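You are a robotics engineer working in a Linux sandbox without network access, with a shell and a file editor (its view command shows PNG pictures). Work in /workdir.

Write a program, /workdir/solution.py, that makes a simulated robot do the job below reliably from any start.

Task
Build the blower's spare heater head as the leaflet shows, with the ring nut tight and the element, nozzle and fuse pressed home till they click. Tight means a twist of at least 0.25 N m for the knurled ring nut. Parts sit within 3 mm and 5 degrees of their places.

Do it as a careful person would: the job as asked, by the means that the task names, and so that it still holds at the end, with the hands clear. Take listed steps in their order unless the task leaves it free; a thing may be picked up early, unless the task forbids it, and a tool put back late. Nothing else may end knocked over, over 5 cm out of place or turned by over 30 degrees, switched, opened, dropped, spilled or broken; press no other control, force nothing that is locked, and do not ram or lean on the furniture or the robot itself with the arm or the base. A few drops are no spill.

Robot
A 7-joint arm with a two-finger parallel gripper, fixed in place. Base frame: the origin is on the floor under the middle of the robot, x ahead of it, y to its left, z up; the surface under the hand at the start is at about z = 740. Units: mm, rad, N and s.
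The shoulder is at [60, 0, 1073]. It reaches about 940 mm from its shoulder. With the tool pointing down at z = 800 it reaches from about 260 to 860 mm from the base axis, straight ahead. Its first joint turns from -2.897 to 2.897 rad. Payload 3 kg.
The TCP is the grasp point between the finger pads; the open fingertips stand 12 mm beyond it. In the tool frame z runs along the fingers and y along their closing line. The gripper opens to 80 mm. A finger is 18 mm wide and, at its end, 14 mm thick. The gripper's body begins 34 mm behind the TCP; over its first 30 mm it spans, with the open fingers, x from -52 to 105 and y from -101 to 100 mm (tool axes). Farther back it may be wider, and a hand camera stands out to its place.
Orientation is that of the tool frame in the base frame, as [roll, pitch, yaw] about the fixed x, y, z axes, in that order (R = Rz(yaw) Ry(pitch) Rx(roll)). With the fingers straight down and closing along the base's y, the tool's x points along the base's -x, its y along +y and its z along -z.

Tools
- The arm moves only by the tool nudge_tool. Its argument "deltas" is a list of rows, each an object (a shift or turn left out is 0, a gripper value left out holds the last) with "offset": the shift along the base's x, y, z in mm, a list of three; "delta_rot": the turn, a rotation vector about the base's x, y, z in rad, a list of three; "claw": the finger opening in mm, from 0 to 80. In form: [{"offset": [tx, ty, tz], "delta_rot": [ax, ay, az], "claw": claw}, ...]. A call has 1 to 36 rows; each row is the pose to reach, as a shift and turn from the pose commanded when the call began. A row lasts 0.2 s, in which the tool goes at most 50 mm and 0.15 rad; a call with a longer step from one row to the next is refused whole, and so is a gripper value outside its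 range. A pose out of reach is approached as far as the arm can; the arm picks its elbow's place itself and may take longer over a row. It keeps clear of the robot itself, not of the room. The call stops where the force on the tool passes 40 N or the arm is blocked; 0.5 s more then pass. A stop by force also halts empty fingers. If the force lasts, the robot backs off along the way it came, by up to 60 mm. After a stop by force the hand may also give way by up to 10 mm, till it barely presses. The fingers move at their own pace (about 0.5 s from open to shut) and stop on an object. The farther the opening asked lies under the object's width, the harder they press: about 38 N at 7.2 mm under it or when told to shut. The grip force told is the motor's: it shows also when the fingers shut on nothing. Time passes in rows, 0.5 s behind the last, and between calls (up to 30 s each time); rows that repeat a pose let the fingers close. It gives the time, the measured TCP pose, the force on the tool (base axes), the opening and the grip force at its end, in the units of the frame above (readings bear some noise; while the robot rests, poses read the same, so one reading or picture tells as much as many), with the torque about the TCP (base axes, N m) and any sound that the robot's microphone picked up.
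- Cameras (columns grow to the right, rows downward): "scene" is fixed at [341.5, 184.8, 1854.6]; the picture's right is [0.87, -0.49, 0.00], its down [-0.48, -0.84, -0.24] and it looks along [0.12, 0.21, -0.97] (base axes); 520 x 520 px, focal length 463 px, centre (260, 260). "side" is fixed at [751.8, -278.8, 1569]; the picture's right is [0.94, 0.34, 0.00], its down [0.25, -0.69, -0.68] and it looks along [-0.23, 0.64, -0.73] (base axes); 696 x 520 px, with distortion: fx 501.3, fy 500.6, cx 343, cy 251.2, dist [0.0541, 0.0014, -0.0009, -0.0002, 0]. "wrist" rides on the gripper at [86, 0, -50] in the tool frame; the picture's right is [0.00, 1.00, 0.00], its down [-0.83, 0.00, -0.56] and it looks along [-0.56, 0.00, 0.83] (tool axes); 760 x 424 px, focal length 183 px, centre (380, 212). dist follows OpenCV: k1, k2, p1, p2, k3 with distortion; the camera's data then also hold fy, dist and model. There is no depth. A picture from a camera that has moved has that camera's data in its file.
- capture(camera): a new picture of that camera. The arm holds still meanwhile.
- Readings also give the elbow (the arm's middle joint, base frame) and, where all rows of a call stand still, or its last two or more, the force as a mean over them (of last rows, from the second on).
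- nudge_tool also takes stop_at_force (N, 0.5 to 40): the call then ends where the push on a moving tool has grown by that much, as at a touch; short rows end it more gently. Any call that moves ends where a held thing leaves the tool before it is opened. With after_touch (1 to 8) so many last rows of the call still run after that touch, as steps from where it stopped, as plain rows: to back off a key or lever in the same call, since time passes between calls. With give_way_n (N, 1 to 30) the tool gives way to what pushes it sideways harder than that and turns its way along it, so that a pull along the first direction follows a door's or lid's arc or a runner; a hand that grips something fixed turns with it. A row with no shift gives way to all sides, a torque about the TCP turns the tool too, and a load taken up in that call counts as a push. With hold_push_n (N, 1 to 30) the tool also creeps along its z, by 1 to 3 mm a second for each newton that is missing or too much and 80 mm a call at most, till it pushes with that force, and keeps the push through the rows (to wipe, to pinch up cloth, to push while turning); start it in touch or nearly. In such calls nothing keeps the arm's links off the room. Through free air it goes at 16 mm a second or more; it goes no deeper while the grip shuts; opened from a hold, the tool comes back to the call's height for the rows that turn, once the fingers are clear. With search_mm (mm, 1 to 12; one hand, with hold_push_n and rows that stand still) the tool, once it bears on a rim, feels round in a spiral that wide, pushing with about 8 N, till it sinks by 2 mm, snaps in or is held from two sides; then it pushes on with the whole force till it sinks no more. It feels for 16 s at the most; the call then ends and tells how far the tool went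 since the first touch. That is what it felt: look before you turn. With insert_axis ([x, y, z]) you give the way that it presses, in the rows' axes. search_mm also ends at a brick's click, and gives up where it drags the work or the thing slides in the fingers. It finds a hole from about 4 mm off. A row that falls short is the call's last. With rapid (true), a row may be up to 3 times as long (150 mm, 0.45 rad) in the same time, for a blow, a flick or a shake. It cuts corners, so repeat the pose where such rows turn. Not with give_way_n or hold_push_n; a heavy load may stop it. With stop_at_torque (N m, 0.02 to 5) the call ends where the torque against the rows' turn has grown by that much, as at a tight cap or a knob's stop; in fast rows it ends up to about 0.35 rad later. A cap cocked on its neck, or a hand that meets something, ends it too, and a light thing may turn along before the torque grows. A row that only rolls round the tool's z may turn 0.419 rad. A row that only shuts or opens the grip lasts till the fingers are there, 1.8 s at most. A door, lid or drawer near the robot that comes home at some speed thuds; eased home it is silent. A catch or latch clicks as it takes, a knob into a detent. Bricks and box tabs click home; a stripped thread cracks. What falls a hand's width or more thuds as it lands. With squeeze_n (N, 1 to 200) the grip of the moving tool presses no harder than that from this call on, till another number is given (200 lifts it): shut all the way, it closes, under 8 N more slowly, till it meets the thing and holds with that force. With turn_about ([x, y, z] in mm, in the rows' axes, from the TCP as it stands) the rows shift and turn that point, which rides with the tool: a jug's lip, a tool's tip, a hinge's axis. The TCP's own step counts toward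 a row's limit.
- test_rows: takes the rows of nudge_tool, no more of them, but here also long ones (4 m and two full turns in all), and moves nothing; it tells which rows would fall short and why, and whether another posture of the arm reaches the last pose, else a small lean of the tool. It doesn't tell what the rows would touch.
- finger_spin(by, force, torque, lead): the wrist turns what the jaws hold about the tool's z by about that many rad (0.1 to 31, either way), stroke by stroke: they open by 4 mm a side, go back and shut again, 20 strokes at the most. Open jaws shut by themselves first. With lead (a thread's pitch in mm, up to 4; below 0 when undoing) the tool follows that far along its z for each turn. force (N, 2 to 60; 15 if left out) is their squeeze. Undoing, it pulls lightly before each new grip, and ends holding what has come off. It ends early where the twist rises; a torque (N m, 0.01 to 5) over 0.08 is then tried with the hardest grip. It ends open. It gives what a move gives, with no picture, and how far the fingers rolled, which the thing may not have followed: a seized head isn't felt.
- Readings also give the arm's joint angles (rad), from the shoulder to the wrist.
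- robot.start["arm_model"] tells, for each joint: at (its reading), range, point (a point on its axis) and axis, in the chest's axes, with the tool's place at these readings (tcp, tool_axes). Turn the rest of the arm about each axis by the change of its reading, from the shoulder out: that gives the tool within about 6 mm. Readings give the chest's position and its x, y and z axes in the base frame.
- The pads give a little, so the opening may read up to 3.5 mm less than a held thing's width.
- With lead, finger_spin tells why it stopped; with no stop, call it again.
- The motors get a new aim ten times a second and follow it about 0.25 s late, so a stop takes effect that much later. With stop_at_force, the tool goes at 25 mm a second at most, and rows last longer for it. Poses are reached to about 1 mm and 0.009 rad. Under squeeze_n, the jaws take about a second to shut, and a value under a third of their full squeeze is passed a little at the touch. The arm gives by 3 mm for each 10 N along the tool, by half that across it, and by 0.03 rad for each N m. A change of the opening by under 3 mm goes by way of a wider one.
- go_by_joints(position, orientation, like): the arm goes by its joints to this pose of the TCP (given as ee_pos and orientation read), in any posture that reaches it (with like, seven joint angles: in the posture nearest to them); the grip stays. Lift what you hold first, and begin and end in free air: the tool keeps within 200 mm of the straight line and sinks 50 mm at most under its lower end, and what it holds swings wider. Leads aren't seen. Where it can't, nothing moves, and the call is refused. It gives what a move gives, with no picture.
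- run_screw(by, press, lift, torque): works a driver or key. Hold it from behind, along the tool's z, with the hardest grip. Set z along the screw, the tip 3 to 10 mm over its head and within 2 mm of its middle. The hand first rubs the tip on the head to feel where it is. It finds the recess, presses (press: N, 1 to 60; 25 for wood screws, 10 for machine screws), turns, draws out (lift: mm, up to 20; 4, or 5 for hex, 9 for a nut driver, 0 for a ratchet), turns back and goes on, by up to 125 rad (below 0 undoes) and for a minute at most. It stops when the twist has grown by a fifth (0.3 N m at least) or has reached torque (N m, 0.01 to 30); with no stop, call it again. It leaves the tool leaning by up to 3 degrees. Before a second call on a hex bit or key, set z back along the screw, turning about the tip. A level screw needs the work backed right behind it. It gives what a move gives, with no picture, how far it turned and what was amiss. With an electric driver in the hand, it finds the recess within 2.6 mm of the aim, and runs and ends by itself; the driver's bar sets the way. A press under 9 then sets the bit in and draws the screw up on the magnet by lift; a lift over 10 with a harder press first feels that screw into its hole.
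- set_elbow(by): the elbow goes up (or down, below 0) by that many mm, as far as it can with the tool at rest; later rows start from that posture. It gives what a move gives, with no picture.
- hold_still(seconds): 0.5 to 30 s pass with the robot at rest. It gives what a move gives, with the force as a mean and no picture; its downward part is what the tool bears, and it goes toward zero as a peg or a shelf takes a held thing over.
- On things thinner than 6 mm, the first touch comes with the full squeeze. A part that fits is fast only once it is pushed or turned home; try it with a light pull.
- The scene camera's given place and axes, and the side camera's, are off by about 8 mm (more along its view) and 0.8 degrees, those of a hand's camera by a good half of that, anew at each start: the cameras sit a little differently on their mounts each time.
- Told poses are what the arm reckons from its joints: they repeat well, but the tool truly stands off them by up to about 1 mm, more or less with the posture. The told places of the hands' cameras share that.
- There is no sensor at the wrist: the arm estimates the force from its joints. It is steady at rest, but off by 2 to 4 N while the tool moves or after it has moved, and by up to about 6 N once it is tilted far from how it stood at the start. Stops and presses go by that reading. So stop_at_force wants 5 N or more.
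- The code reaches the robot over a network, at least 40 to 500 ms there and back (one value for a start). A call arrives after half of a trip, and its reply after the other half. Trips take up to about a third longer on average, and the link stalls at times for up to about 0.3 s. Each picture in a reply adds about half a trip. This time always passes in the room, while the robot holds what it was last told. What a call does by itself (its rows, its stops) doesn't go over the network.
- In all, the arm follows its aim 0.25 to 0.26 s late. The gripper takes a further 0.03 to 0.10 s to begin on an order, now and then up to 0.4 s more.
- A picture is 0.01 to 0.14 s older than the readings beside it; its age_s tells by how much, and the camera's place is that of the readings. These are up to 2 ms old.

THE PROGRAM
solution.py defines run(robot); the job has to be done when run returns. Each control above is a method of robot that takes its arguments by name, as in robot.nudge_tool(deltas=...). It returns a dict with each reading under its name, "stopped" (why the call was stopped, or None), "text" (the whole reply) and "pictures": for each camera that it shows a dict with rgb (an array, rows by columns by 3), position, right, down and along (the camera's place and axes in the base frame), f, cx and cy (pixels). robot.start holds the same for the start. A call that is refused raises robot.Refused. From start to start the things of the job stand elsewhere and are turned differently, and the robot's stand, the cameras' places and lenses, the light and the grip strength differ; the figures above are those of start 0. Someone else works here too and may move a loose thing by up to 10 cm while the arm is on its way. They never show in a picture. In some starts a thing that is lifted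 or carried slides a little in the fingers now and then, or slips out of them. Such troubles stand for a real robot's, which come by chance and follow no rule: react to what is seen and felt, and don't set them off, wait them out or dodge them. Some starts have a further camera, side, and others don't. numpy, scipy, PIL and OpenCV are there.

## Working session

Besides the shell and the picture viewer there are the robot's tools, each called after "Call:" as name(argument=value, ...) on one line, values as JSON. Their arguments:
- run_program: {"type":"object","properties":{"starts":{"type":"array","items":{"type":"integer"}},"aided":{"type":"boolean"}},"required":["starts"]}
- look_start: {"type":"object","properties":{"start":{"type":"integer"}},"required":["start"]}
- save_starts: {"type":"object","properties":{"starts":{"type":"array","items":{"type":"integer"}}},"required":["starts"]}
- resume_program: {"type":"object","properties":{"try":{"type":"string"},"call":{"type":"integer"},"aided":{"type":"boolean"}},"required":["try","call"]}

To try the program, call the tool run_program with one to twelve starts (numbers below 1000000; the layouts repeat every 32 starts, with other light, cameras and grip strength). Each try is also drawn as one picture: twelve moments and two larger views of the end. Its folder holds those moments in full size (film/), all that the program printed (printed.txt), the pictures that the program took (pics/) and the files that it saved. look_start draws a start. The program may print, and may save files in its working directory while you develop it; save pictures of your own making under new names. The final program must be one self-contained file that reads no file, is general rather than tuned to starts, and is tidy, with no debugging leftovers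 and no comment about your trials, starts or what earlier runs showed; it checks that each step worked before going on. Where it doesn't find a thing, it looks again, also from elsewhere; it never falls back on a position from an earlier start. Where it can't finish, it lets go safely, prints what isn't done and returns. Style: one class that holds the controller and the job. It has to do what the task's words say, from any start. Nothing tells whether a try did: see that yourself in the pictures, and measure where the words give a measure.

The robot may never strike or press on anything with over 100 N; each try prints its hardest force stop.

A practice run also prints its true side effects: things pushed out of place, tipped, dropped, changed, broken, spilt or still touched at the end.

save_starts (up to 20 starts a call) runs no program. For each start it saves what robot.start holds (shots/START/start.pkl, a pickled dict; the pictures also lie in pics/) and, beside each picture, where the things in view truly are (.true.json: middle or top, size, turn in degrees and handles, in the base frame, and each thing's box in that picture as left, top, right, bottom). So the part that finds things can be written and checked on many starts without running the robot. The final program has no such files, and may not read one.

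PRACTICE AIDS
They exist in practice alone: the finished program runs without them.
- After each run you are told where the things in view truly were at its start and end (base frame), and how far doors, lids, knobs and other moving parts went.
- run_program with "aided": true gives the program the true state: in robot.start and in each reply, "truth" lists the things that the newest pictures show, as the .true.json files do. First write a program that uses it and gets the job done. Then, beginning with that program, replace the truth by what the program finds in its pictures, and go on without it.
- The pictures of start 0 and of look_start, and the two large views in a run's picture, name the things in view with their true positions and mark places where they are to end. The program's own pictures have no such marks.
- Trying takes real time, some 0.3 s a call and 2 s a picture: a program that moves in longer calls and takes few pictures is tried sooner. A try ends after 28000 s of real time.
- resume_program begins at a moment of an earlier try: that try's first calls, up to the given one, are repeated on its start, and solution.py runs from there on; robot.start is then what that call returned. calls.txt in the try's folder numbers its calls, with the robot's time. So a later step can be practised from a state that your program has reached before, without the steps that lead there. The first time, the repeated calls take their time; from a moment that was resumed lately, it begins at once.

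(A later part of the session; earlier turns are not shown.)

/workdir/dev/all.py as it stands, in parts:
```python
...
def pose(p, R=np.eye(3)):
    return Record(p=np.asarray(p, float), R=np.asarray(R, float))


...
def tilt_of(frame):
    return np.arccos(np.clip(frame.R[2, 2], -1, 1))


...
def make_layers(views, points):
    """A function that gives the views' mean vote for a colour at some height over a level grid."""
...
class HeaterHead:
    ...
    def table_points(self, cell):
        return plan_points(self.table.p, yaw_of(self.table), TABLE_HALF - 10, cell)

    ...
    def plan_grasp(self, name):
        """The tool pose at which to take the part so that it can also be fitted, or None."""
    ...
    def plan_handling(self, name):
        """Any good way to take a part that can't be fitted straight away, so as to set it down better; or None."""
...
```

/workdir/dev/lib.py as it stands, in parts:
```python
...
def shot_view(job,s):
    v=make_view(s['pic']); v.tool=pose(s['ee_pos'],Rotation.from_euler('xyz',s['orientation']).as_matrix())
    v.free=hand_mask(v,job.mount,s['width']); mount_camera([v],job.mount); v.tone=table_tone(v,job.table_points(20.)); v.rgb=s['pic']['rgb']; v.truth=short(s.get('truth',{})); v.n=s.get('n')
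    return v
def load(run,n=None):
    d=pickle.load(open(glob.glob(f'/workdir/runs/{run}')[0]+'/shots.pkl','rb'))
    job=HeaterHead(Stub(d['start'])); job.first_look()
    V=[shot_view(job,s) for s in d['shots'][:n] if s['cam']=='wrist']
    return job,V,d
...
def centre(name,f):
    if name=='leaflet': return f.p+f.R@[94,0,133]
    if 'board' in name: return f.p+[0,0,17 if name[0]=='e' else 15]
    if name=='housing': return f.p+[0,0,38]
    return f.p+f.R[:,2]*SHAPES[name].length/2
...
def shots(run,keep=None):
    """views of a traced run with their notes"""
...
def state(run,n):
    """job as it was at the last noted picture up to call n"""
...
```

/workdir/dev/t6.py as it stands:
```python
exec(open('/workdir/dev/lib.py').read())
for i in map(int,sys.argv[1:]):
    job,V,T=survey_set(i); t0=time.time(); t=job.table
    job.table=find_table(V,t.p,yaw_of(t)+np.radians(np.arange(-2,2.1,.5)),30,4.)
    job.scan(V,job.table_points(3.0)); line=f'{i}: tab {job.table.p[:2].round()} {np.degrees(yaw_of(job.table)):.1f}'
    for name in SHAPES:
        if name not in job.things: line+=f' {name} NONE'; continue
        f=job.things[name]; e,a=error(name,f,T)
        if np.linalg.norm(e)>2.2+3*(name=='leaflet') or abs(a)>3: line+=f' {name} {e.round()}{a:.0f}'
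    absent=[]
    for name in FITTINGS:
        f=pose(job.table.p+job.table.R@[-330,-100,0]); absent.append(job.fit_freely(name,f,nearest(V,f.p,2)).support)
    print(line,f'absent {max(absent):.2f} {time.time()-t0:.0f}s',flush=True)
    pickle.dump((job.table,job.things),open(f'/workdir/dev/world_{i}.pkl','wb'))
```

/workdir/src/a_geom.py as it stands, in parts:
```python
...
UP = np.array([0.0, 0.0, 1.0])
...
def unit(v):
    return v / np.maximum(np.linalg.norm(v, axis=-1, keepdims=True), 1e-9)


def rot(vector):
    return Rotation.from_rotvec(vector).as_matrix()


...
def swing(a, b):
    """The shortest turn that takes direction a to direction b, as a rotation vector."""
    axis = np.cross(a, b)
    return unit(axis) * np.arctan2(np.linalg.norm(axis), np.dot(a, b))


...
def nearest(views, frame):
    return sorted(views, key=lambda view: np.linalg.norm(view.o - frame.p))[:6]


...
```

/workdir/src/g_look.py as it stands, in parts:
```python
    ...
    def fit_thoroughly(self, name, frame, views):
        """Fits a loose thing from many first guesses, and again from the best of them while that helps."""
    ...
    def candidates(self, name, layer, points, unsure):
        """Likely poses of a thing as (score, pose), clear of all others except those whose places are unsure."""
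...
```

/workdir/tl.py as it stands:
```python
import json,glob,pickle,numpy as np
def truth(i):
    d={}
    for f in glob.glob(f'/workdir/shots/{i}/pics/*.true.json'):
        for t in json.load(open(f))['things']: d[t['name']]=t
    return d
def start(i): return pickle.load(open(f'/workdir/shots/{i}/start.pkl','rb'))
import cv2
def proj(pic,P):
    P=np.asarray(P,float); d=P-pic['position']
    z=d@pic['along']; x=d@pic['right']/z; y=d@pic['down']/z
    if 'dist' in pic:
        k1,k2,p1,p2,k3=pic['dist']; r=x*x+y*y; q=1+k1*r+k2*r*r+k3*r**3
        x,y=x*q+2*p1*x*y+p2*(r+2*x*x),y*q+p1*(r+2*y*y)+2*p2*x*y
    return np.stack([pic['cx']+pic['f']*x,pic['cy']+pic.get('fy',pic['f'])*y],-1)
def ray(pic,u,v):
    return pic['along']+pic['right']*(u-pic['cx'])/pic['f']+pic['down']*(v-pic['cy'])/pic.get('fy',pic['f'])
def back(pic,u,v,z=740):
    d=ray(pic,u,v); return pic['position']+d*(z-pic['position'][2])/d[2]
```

```bash
cd /workdir && sed -i 's/nearest(V,f.p,2)/nearest_free(V,f.p,2)/' dev/t6.py && cat > dev/t57.py <<'EOF'
exec(open('/workdir/dev/lib.py').read())
d=pickle.load(open('/workdir/runs/043_start38/shots.pkl','rb'))
for lo,hi in ((204,232),(168,204)):
    job=state('043_start38',232)
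    V=[shot_view(job,s) for s in d['shots'] if lo<s['n']<=hi]
    job.things.pop('guard',None); P=job.table_points(3.0)
    for s,f in job.candidates('guard',make_layers(V,P),P,['guard']):
        if tilt_of(f)>1:
            text=f'{s:.2f} {centre("guard",f)}'
            if np.linalg.norm(f.p-job.things['housing'].p)<190:
                h=job.fit_thoroughly('guard',f,nearest(V,f)); text+=f' -> {centre("guard",h.frame)} {np.degrees(tilt_of(h.frame)):.0f} {h.support:.2f}'
            print(text)
    ax=unit(np.array([-2,-45,0.]))*np.sin(0.92)-UP*np.cos(0.92); true=pose(np.array([605,63,795.])-60.5*ax,rot(swing(UP,ax)))
    h=job.fit_thoroughly('guard',true,nearest(V,true)); print('true',centre('guard',h.frame),np.degrees(tilt_of(h.frame)),h.support,h.frame.R[:,2])
job.things['guard']=h.frame
p=job.plan_grasp('guard'); print('grasp',p and p.cost)
if not p: p=job.plan_handling('guard'); print('handling',p and p.cost)
EOF
python dev/t57.py
```

```text
0.40 [ 300.2  -375.91  764.5 ]
0.40 [ 300.2  -378.81  764.5 ]
0.39 [ 336.15 -408.86  764.5 ]
0.39 [ 333.25 -408.86  764.5 ]
0.39 [790.77 424.99 764.5 ]
true [605.25  63.81 794.5 ] 133.90427406151167 0.4484021750170111 [-0.05 -0.72 -0.69]
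0.44 [610.77  64.99 773.5 ] -> [606.58  66.15 792.51] 115 0.28
0.37 [598.63  23.3  773.5 ] -> [601.35  37.62 775.87] 90 0.22
0.36 [598.77  22.99 773.5 ] -> [598.1   19.48 771.04] 90 0.21
0.36 [606.2   23.19 773.5 ] -> [604.83  41.99 777.49] 90 0.23
0.36 [606.2   26.09 773.5 ] -> [606.92  27.06 799.18] 90 0.21
true [605.11  63.46 794.65] 132.9685372851713 0.45025195076840063 [-0.06 -0.73 -0.68]
grasp 5.418585422119051
```

```bash
cd /workdir; ls; wc -l src/*.py; cat mk.sh; cat src/a_geom.py src/b1_model.py
```

```text
__pycache__
dev
ed.py
lg
mk.sh
mont.py
pics
runs
shots
solution.py
src
start0
tl.py
v
   128 src/a_geom.py
   299 src/b1_model.py
   139 src/b2_arm.py
   134 src/c_table.py
   176 src/d_find.py
   323 src/f_control.py
   199 src/g_look.py
   253 src/h_job.py
   447 src/i_work.py
     4 src/z_run.py
  2102 total
cd /workdir && cat src/[a-i]*_*.py dev/hooks.py dev/trace.py > solution.py && python -m py_compile solution.py && wc -l solution.py
"""Builds the blower's spare heater head: element, sleeve, disc, guard, ring nut, nozzle, fuse.

Lengths are in mm and angles in rad, in the robot's base frame unless said otherwise.
"""
import contextlib
import copy
import functools
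import itertools
from types import SimpleNamespace as Record

import cv2
import numpy as np
from scipy import ndimage
from scipy.optimize import least_squares
from scipy.spatial.transform import Rotation

UP = np.array([0.0, 0.0, 1.0])
TOOL_DOWN = np.diag([-1.0, 1.0, -1.0])
TABLE_Z = 740.0
TABLE_HALF = np.array([400.0, 600.0])
TURNS = np.arange(24) * np.pi / 12
FIRM = 0.35                                 # the twist in N m that the nut has to take, with a margin over 0.25
SEEN = 0.33                                 # the least support of an outline that is really there


# ---------------------------------------------------------------- geometry

def unit(v):
    return v / np.maximum(np.linalg.norm(v, axis=-1, keepdims=True), 1e-9)


def rot(vector):
    return Rotation.from_rotvec(vector).as_matrix()


def rot_vector(R):
    return Rotation.from_matrix(R).as_rotvec()


def rot_z(angle):
    return rot(np.multiply.outer(angle, UP))


def wrap(angle, period=2 * np.pi):
    return (angle + period / 2) % period - period / 2


def heading(angle):
    return np.stack([np.cos(angle), np.sin(angle), np.zeros_like(angle)], -1)


def at_height(point, z):
    return np.array([point[0], point[1], z], float)


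def swing(a, b):
    """The shortest turn that takes direction a to direction b, as a rotation vector."""
    axis = np.cross(a, b)
    return unit(axis) * np.arctan2(np.linalg.norm(axis), np.dot(a, b))


def tool_axes(side, lean=0.0):
    """Hand leaning toward the compass angle `side`, camera on top (below if lean < 0)."""
    return rot_z(side) @ rot([0.0, lean, 0.0]) @ TOOL_DOWN


def grid(*axes):
    return np.stack(np.meshgrid(*axes, indexing="ij"), -1).reshape(-1, len(axes))


# ---------------------------------------------------------------- pictures

def make_view(picture):
    """A pinhole view with log colours; o and A are the camera's place and axes."""
    K = np.array([[picture["f"], 0, picture["cx"] - 0.5],
                  [0, picture.get("fy", picture["f"]), picture["cy"] - 0.5], [0, 0, 1.0]])
    rgb = np.ascontiguousarray(picture["rgb"]).astype(np.float32)
    if picture.get("dist") is not None:
        rgb = cv2.undistort(rgb, K, np.array(picture["dist"], float))
    A = Rotation.from_matrix(np.stack([picture[k] for k in ("right", "down", "along")], 1))
    return Record(log=np.log(rgb + 8), soft=cv2.GaussianBlur(rgb, (0, 0), 0.6), K=K, A=A.as_matrix(),
                  o=np.array(picture["position"], float), free=(rgb.max(2) > 0).astype(np.float32))


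def nearest(views, frame):
    return sorted(views, key=lambda view: np.linalg.norm(view.o - frame.p))[:6]


def project(view, points):
    h = (points - view.o) @ (view.A @ view.K.T)
    return h[..., :2] / np.maximum(h[..., 2:], 1e-3)


def rays(view, pixels):
    pixels = np.asarray(pixels, float)
    return np.concatenate([pixels, np.ones_like(pixels[..., :1])], -1) @ np.linalg.inv(view.K).T @ view.A.T


def onto_level(view, pixels, z):
    d = rays(view, pixels)
    return view.o + d * (z - view.o[2]) / d[..., 2:]


def sample(image, pixels):
    """Bilinear samples of an image at an array of pixel places (0 outside)."""
    flat = np.clip(pixels.reshape(-1, 2), -9, 9999).astype(np.float32)
    padded = np.pad(flat, ((0, -len(flat) % 512 + 512), (0, 0))).reshape(-1, 512, 2)
    values = cv2.remap(image, padded, None, cv2.INTER_LINEAR)
    return values.reshape((-1,) + image.shape[2:])[:len(flat)].reshape(pixels.shape[:-1] + image.shape[2:])


def tones(log):
    """Brightness, redness and blueness of log colours."""
    r, g, b = np.moveaxis(log, -1, 0)
    return np.stack([(r + g + b) / 3, r - g, b - g], -1)


def likeness(a, b, region):
    """The correlation of the fine detail that two views show in a region."""
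    details = [cv2.GaussianBlur(grey, (0, 0), 1) - cv2.GaussianBlur(grey, (0, 0), 3)
               for grey in (a.log.mean(2), b.log.mean(2))]
    return np.corrcoef([detail[region] for detail in details])[0, 1] if region.sum() > 100 else 0.0


def plan_points(centre, yaw, half, cell, z=TABLE_Z):
    """A level grid of points round `centre`; the first index runs along the heading `yaw`."""
    a, b = (np.arange(-(h // cell), h // cell + 1) * cell for h in np.broadcast_to(half, 2))
    return at_height(centre, z) + a[:, None, None] * heading(yaw) + b[None, :, None] * heading(yaw + np.pi / 2)


# ---------------------------------------------------------------- poses and solids

def pose(p, R=np.eye(3)):
    return Record(p=np.asarray(p, float), R=np.asarray(R, float))


def compose(a, b):
    return pose(a.p + a.R @ b.p, a.R @ b.R)


def inverse(a):
    return pose(-a.R.T @ a.p, a.R.T)


def between(a, b, t):
    return pose(a.p + t * (b.p - a.p), rot(t * rot_vector(b.R @ a.R.T)) @ a.R)


def lifted(frame, by):
    return pose(frame.p + by * UP, frame.R)


def turned(frame, angle):
    return pose(frame.p, frame.R @ rot_z(angle))


def gap(a, b):
    """How far two poses are apart, a radian counting as 100 mm."""
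    return np.linalg.norm(a.p - b.p) + 100 * np.linalg.norm(rot_vector(a.R @ b.R.T))


def yaw_of(frame):
    return np.arctan2(frame.R[1, 0], frame.R[0, 0])


def tilt_of(frame):
    return np.arccos(np.clip(frame.R[2, 2], -1, 1))


def roll_of(frame):
    """The turn about its own axis that brings a tilted part's x axis uppermost."""
    return np.arctan2(frame.R[2, 1], frame.R[2, 0]) if tilt_of(frame) > 0.09 else 0.0


def lean_of(grip):
    """How the hand leans against the axis of a part that has this pose in the tool frame."""
    return np.arctan2(grip.R[0, 2], -grip.R[2, 2])


def block(centre, half, turn=(0, 0, 0), round=False):
    """A box, or a cylinder along its own z."""
    return Record(p=np.array(centre, float), R=rot(turn), half=np.array(half, float), round=round)


def column(foot, radius, z0, z1):
    return block(at_height(foot, (z0 + z1) / 2), [radius, radius, (z1 - z0) / 2], round=True)


def placed(frame, solids):
    return [Record(p=frame.p + frame.R @ s.p, R=frame.R @ s.R, half=s.half, round=s.round) for s in solids]


def distance(solid, points):
    d = np.abs((points - solid.p) @ solid.R)
    if solid.round:
        d = np.stack([np.hypot(d[..., 0], d[..., 1]), d[..., 2]], -1) - solid.half[1:]
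    else:
        d = d - solid.half
    return np.sqrt((np.maximum(d, 0) ** 2).sum(-1)) + np.minimum(d.max(-1), 0)


def clearance(solids, points, radii=0.0, cap=40.0):
    """For each set of points (first index) the least distance to the solids, up to `cap`."""
    least = np.full(len(points), cap)
    middle = (points.max(1) + points.min(1)) / 2
    reach = (np.linalg.norm(points - middle[:, None], axis=2) + radii).max(1)
    for solid in solids:
        near = np.flatnonzero(distance(solid, middle) - reach < least)
        if len(near):
            least[near] = np.minimum(least[near], (distance(solid, points[near]) - radii).min(1))
    return least


def hidden(solids, eye, points, margin):
    """Which points the solids, grown by `margin`, hide from the eye."""
    behind = np.zeros(len(points), bool)
    if not (len(points) and solids):
        return behind
    sight, centres = points.mean(0) - eye, np.array([solid.p for solid in solids]) - eye
    aside = np.linalg.norm(centres - np.outer(np.clip(centres @ sight / (sight @ sight), 0, 1), sight), axis=1)
    reach = np.linalg.norm(points - eye - sight, axis=1).max() + np.linalg.norm([s.half for s in solids], axis=1)
    for solid in itertools.compress(solids, aside < reach + 2 * abs(margin)):
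        a, d, half = (eye - solid.p) @ solid.R, (points - eye) @ solid.R + 1e-9, solid.half + margin
        enter, leave = np.sort([(-half - a) / d, (half - a) / d], axis=0)
        enter, leave = np.maximum(enter.max(1), 0), np.minimum(leave.min(1), 1)
        if solid.round:
            square, along = (d[:, :2] ** 2).sum(1), d[:, :2] @ a[:2]
            root = np.sqrt(np.maximum(along ** 2 - square * (a[:2] @ a[:2] - half[0] ** 2), 0))
            enter, leave = np.maximum(enter, (-along - root) / square), np.minimum(leave, (root - along) / square)
        behind |= enter < leave
    return behind


# ---------------------------------------------------------------- the things and their shapes

def ring(radius, z, count=8, centre=(0, 0)):
    return at_height(centre, z) + radius * heading((np.arange(count) + 0.5) * 2 * np.pi / count)


def rod(z0, z1, count=6):
    return np.linspace(z0, z1, count)[:, None] * UP


def circle(radius, z, centre=(0, 0)):
    """An edge as rows of a point and its tangent."""
    points = ring(radius, z, int(np.clip(2.2 * radius, 24 if radius > 6 else 10, 44)), centre)
    return np.hstack([points, unit(np.cross(UP, points - at_height(centre, z)))])


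def segment(a, b, count):
    return np.hstack([np.linspace(a, b, count), np.tile(unit(b - a), (count, 1))])


def rectangle(half, z, count, centre=(0, 0)):
    corners = at_height(centre, z) + np.array([(-1, -1, 0), (1, -1, 0), (1, 1, 0), (-1, 1, 0)]) * [*half, 0]
    return np.vstack([segment(a + 0.07 * (b - a), b + 0.07 * (a - b), count)
                      for a, b in zip(corners, np.roll(corners, -1, 0))])


def shape(solids, edges, probes, **more):
    """A thing: its solids, its crisp edges, and (colour, weight, points) that tell it from the rest."""
    return Record(**{**dict(solids=solids, inner=solids, edges=np.vstack(edges), probes=probes, walls=[],
                            core=np.array([solids[0].p]), postures=[], bore=None), **more})


def round_part(profile, rims, probes, lying, coat=None, bore=None):
    """A part given by its outer (radius, height) profile from the foot up and its visible rims.

    `probes` and `lying` tell it from the rest when it stands or lies; `coat` is its colour and the vote that this gets.
    A ring that can be seen through also has the radii of its bore at the foot and at the top.
    """
    profile = np.array(profile, float)
    radius, length = profile.max(0)
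    walls = [(a, b) for a, b in zip(profile, profile[1:]) if b[1] > a[1]]
    outer, inner = [], []
    for a, b in walls:
        steps = np.linspace(a, b, 2 + int(abs(a[0] - b[0]) // 4))
        for (r0, z0), (r1, z1) in zip(steps, steps[1:]):
            outer.append(column((0, 0), max(r0, r1), z0, z1))
            inner.append(column((0, 0), min(r0, r1), z0, z1))
    postures = [(np.eye(3), 0.0, probes)] + [(rot_z(yaw) @ rot([0, np.pi / 2, 0]), radius, lying) for yaw in TURNS]
    skin = [ring(r, z, 12) for a, b in walls for r, z in np.linspace(a, b, 2 + int((b[1] - a[1]) // 15))]
    pieces = [np.vstack(skin)]
    if bore:
        hoops = np.stack([ring(r, z, 16) for r in (min(bore), radius) for z in (0, length)], 1)
        pieces = np.hstack([hoops, np.roll(hoops, 1, 0)])
    return shape(outer, [circle(*rim) for rim in rims], probes, inner=inner, walls=walls, postures=postures,
                 pieces=pieces, coat=coat, bore=bore,
                 waist=max(walls, key=lambda wall: min(wall[0][0], wall[1][0]) * (wall[1][1] - wall[0][1])),
                 radius=radius, length=length, core=rod(0.3 * length, 0.8 * length, 3), skin=np.vstack(skin))


def turning(thing):
    thing.postures = [(rot_z(yaw), 0.0, thing.probes) for yaw in np.arange(72) * np.pi / 36]
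    return thing


def flanks(offset, z0, z1):
    return np.vstack([rod(z0, z1, 4) + [0, side * offset, 0] for side in (-1, 1)])


def board(fixtures, edges):
    tops = np.array([solid.p + solid.half * [0.6, 0, 1] * [side, 1, 1] for solid in fixtures for side in (-1, 1)])
    return turning(shape([block([0, 0, 4.5], [100, 90, 4.5])] + fixtures, [rectangle((100, 90), 9, 14)] + edges,
                         [("green", 0.8, rectangle((90, 80), 9, 5)[:, :3]), ("tan", 0.3, tops),
                          ("green", -0.8, rectangle((110, 100), 9, 5)[:, :3])]))


def leaflet():
    """The leaning sheet and the space behind it, from the middle of its lower edge; x points back."""
    slope = rot([0, 0.48 - np.pi / 2, 0])
    margin = grid((8, 24, 70, 130), (-200, -30, 30, 200), [0.0]) @ slope.T
    beside = np.vstack([grid([-14], np.linspace(-195, 195, 10), [0.0]), grid((5, 20, 35), (-224, 224), [0.0])])
    return turning(shape([block(slope @ [148, 0, -30], [149, 211, 30], [0, 0.48 - np.pi / 2, 0]),
                          block([140, 0, 100], [52, 211, 100])],
                         [np.kron(np.eye(2), slope).dot(rectangle((148, 210), 0, 20, (148, 0)).T).T],
                         [("pale", 1.0, margin), ("pale", -1.0, beside)]))


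def housing():
    bolts = grid((-61, 61), (-51, 51), [15.0])
    plate = np.array([(45, 30, 12), (20, 50, 12), (-60, 25, 12), (-62, -25, 12), (65, -33, 12), (68, 15, 12)])
    thing = turning(shape(
        [block([0, 0, 6], [75, 65, 6]), column(TOWER, 31, 12, 55), column(TOWER, 24.4, 55, 76),
         column(HOLDER, 12.7, 12, 45.5), block([25, -10, 26], [12, 5, 14]),
         block([-15, 30, 34], [16, 16, 29], [np.pi / 2, 0, 0], round=True)],
        [rectangle((75, 65), 12, 12), rectangle((33.5, 6.5), 12, 5, (0, -55)), circle(24.45, 76, TOWER),
         circle(17, 74.6, TOWER), circle(12.8, 45.5, HOLDER), circle(8.1, 44, HOLDER)]
        + [circle(4.3, 15.5, bolt) for bolt in bolts],
        [("light", 0.5, ring(21.5, 76, 10, TOWER)), ("light", -0.6, plate), ("light", 0.3, bolts),
         ("tan", 0.4, grid((-28, -10, 10, 28), [-55], [12.0]))]))
    thing.skin = np.vstack([rectangle((76, 66), z, 8)[:, :3] for z in (4, 12)])
    thing.inner = [s for s in thing.solids[:2] + thing.solids[4:]] + [column(TOWER, 24.4, 55, 74), column(HOLDER, 12.7, 12, 43.5)]
    return thing


TOWER = np.array([-15.0, -10.0, 0.0])       # places on the housing, from the middle of its foot
HOLDER = np.array([46.0, -10.0, 0.0])
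SHAPES = {
    "leaflet": leaflet(),
    "element board": board([block([50, 45, 17], [25, 25, 8]), column((50, 45), 17, 25, 35),
                            column((-50, 45), 13, 9, 29)], [circle(13, 29, (-50, 45))]),
    "guard board": board([block([-50, -45, 17], [19, 19, 8]), column((-50, 45), 16.5, 9, 31)],
                         [circle(16.5, 31, (-50, 45)), rectangle((19, 19), 25, 4, (-50, -45))]),
    "housing": housing(),
    "sleeve": round_part(
        [(16.6, 0), (16.6, 91)], [(16.6, 0), (16.6, 91), (13.4, 91), (13.4, 0)],
        [("amber", 0.7, rod(10, 60)), ("amber", 0.6, ring(15, 90)), ("amber", -0.5, ring(27, 91))],
        [("amber", 1.0, rod(5, 86)), ("amber", -1.0, flanks(25, 10, 80))], coat=("amber", 0.5)),
    "nozzle": round_part(
        [(22.4, 0), (22.9, 19), (10.6, 40), (10.4, 52)], [(22.4, 0), (10.4, 52), (8.7, 52)],
        [("copper", 0.7, ring(17, 26)), ("copper", 0.4, ring(9, 50)), ("copper", -0.7, ring(33, 12))],
        [("copper", 0.5, rod(5, 47)), ("copper", 0.5, flanks(16, 4, 18)), ("copper", -1.0, flanks(22, 42, 54))],
        coat=("copper", 0.5)),
    "fuse": round_part(
        [(7, 0), (8, 1.2), (8, 38.8), (7, 40)], [(8, 1.2), (8, 9.7), (8, 38.8)],
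        [("blue", 1.0, rod(20, 40)), ("blue", -0.6, ring(16, 40))],
        [("blue", 1.0, rod(14, 37)), ("tan", 0.3, rod(2, 6, 2)), ("blue", -1.0, flanks(15, 10, 40))],
        coat=("blue", 0.4)),
    "guard": round_part(
        [(24.5, 0), (24.5, 4), (21.8, 4), (21.8, 105.3), (19.4, 105.3), (19.4, 121)],
        [(24.5, 0), (24.5, 4), (21.7, 105.3), (19.3, 120.8), (17.2, 120.9)],
        [("light", 1.0, ring(19, 121, 12)), ("light", -1.0, ring(10, 121))],
        [("light", 1.2, np.vstack([rod(5, 116), flanks(10, 10, 110)])), ("light", -1.2, flanks(29, 10, 110))]),
    "element": round_part(
        [(8, 0), (8, 9.7), (12.55, 9.7), (12.55, 98), (10.6, 101.6), (2.9, 101.6), (2.9, 115), (1.5, 118)],
        [(12.55, 9.7), (10.6, 101.6), (2.9, 101.6), (1.5, 117.7)],
        [("pale", 0.7, ring(7, 102, 6)), ("pale", 0.4, rod(50, 95)), ("pale", -1.0, ring(22, 102))],
        [("pale", 0.8, rod(14, 98)), ("pale", -1.2, flanks(21, 15, 95))], coat=("pale", 0.35)),
    "disc": round_part(
        [(16, 0), (16, 11)], [(15.9, 0.2), (16, 11), (3.3, 10.9)],
        [("pale", 1.3, np.vstack([ring(14, 11), ring(5, 11, 4)])), ("pale", -1.3, ring(24, 10))],
        [("pale", 1.0, ring(12, 5.5)), ("pale", -0.6, flanks(23, 2, 9)), ("pale", -0.6, rod(-14, 25, 2))],
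        coat=("pale", 0.42)),
    "nut": round_part(
        [(28.5, 0), (28.5, 20.6)], [(28.4, 0), (28.2, 20.3), (22.3, 20.3), (24.6, 0)],
        [("light", -2.0, ring(26, 18, 12)), ("light", 1.4, ring(39, 12, 12)), ("light", 0.6, ring(6, 6, 4))],
        [("light", -1.0, ring(26, 10, 12)), ("light", 0.5, flanks(37, 2, 18)), ("light", 0.5, rod(-20, 40, 2))],
        coat=("light", -0.75), bore=(24.6, 22.3)),
}
NUT_REST = 70.0                             # the height at which the nut lies on the thread's start
ELEMENT_STAND = pose([50, 45, 11])          # where the element stands on its board
PINS = grid((-7, 7), [0], np.linspace(1.5, 8, 5))


def fitting(on, place, mouth, firm, width, grips, click=0.0, release=None):
    """How a part goes on.

    It goes onto the thing `on`, which it meets at the height `mouth`, and its foot ends at `place` on the housing.
    Down to the height `firm` it is fed in with a firm grip. From there it is pressed home with up to `click` newtons,
    or it is held slackly down to `release`, so that the stiff arm can't lever the element out of its socket.
    The grips are given as (lean in degrees, height of the TCP, its distance from the axis).
    """
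    return Record(on=on, seat=pose(place), mouth=mouth, firm=firm, width=width, click=click, release=release or place[2],
                  hands=[pose([out * np.sign(lean), 0, height], tool_axes(0.0, np.radians(lean)))
                         for lean, height, out in grips])


def upended(name, frame):
    return compose(frame, pose(SHAPES[name].length * UP, rot([np.pi, 0, 0])))


def long_grips(height):
    return [(lean, height, 0) for lean in (0, 20, -20, 35, -35)] + [
        (lean, height - 4, out) for lean in (-50, 50, -65, 70, -80, 90) for out in (0, 4)]


FITTINGS = {                                # in the leaflet's order
    "element": fitting("housing", TOWER + 54 * UP, 76, 57.5, 25.6, long_grips(90)[:1] + long_grips(93)[1:], click=14.0),
    "sleeve": fitting("element", TOWER + 64 * UP, 172, 167, 33, long_grips(68), release=115),
    "disc": fitting("element", TOWER + 156 * UP, 172, 169.5, 32,
                    [(0, 13.5, 0), (20, 16, -3), (-20, 16, -3), (35, 16.5, -1), (-35, 16.5, -1), (42, 16.5, 1),
                     (50, 16.5, 3)], release=169.5),
    "guard": fitting("sleeve", TOWER + 76 * UP, 172, 145, 44, long_grips(94)[:1] + long_grips(97)[1:], release=80),
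    "nut": fitting("guard", TOWER + 64 * UP, 197, 0, 57, [(50, 18, 3), (50, 22, 3), (42, 18, 3), (42, 22, 2)]),
    "nozzle": fitting("guard", TOWER + 181 * UP, 197, 192.5, 46,
                      [(0, 21, 0), (20, 22, 0), (-20, 22, 0), (35, 20, 0), (-35, 20, 0), (70, 15, 0), (90, 14, 0)],
                      click=22.0),
    "fuse": fitting("housing", HOLDER + 31 * UP, 46, 35, 16,
                    [(50, 36, 0), (60, 36, 0), (-35, 36, 0), (-45, 36, 0), (40, 36, 0), (-25, 36, 0),
                     (-45, 35, 8.5), (-55, 35, 8.5), (70, 35, 8), (74, 42, 3)], click=12.0),
}
NUT_HOLDS = [pose([out, 0, height], tool_axes(0.0, np.radians(lean)))       # the hand on the seated nut
             for lean, height, out in ((76, 19, 5), (73, 24, 7), (80, 14, 5))]
RESTS = ((0.0, 0.0), (np.pi / 2, 4.0), (-np.pi / 2, 4.0), (np.pi, 8.0))      # how a part is tipped at rest, and the cost
PECKS = np.vstack([np.zeros((2, 3)), ring(0.7, 0, 4), ring(1.3, 0, 7), ring(2.0, 0, 9)])        # shifts, then a turn
PIN_PECKS = np.vstack([PECKS[1:6], np.outer([1, -1, 2, -2], 0.12 * UP), PECKS[6:13], np.outer([3, -3, 4, -4], 0.12 * UP)])
```

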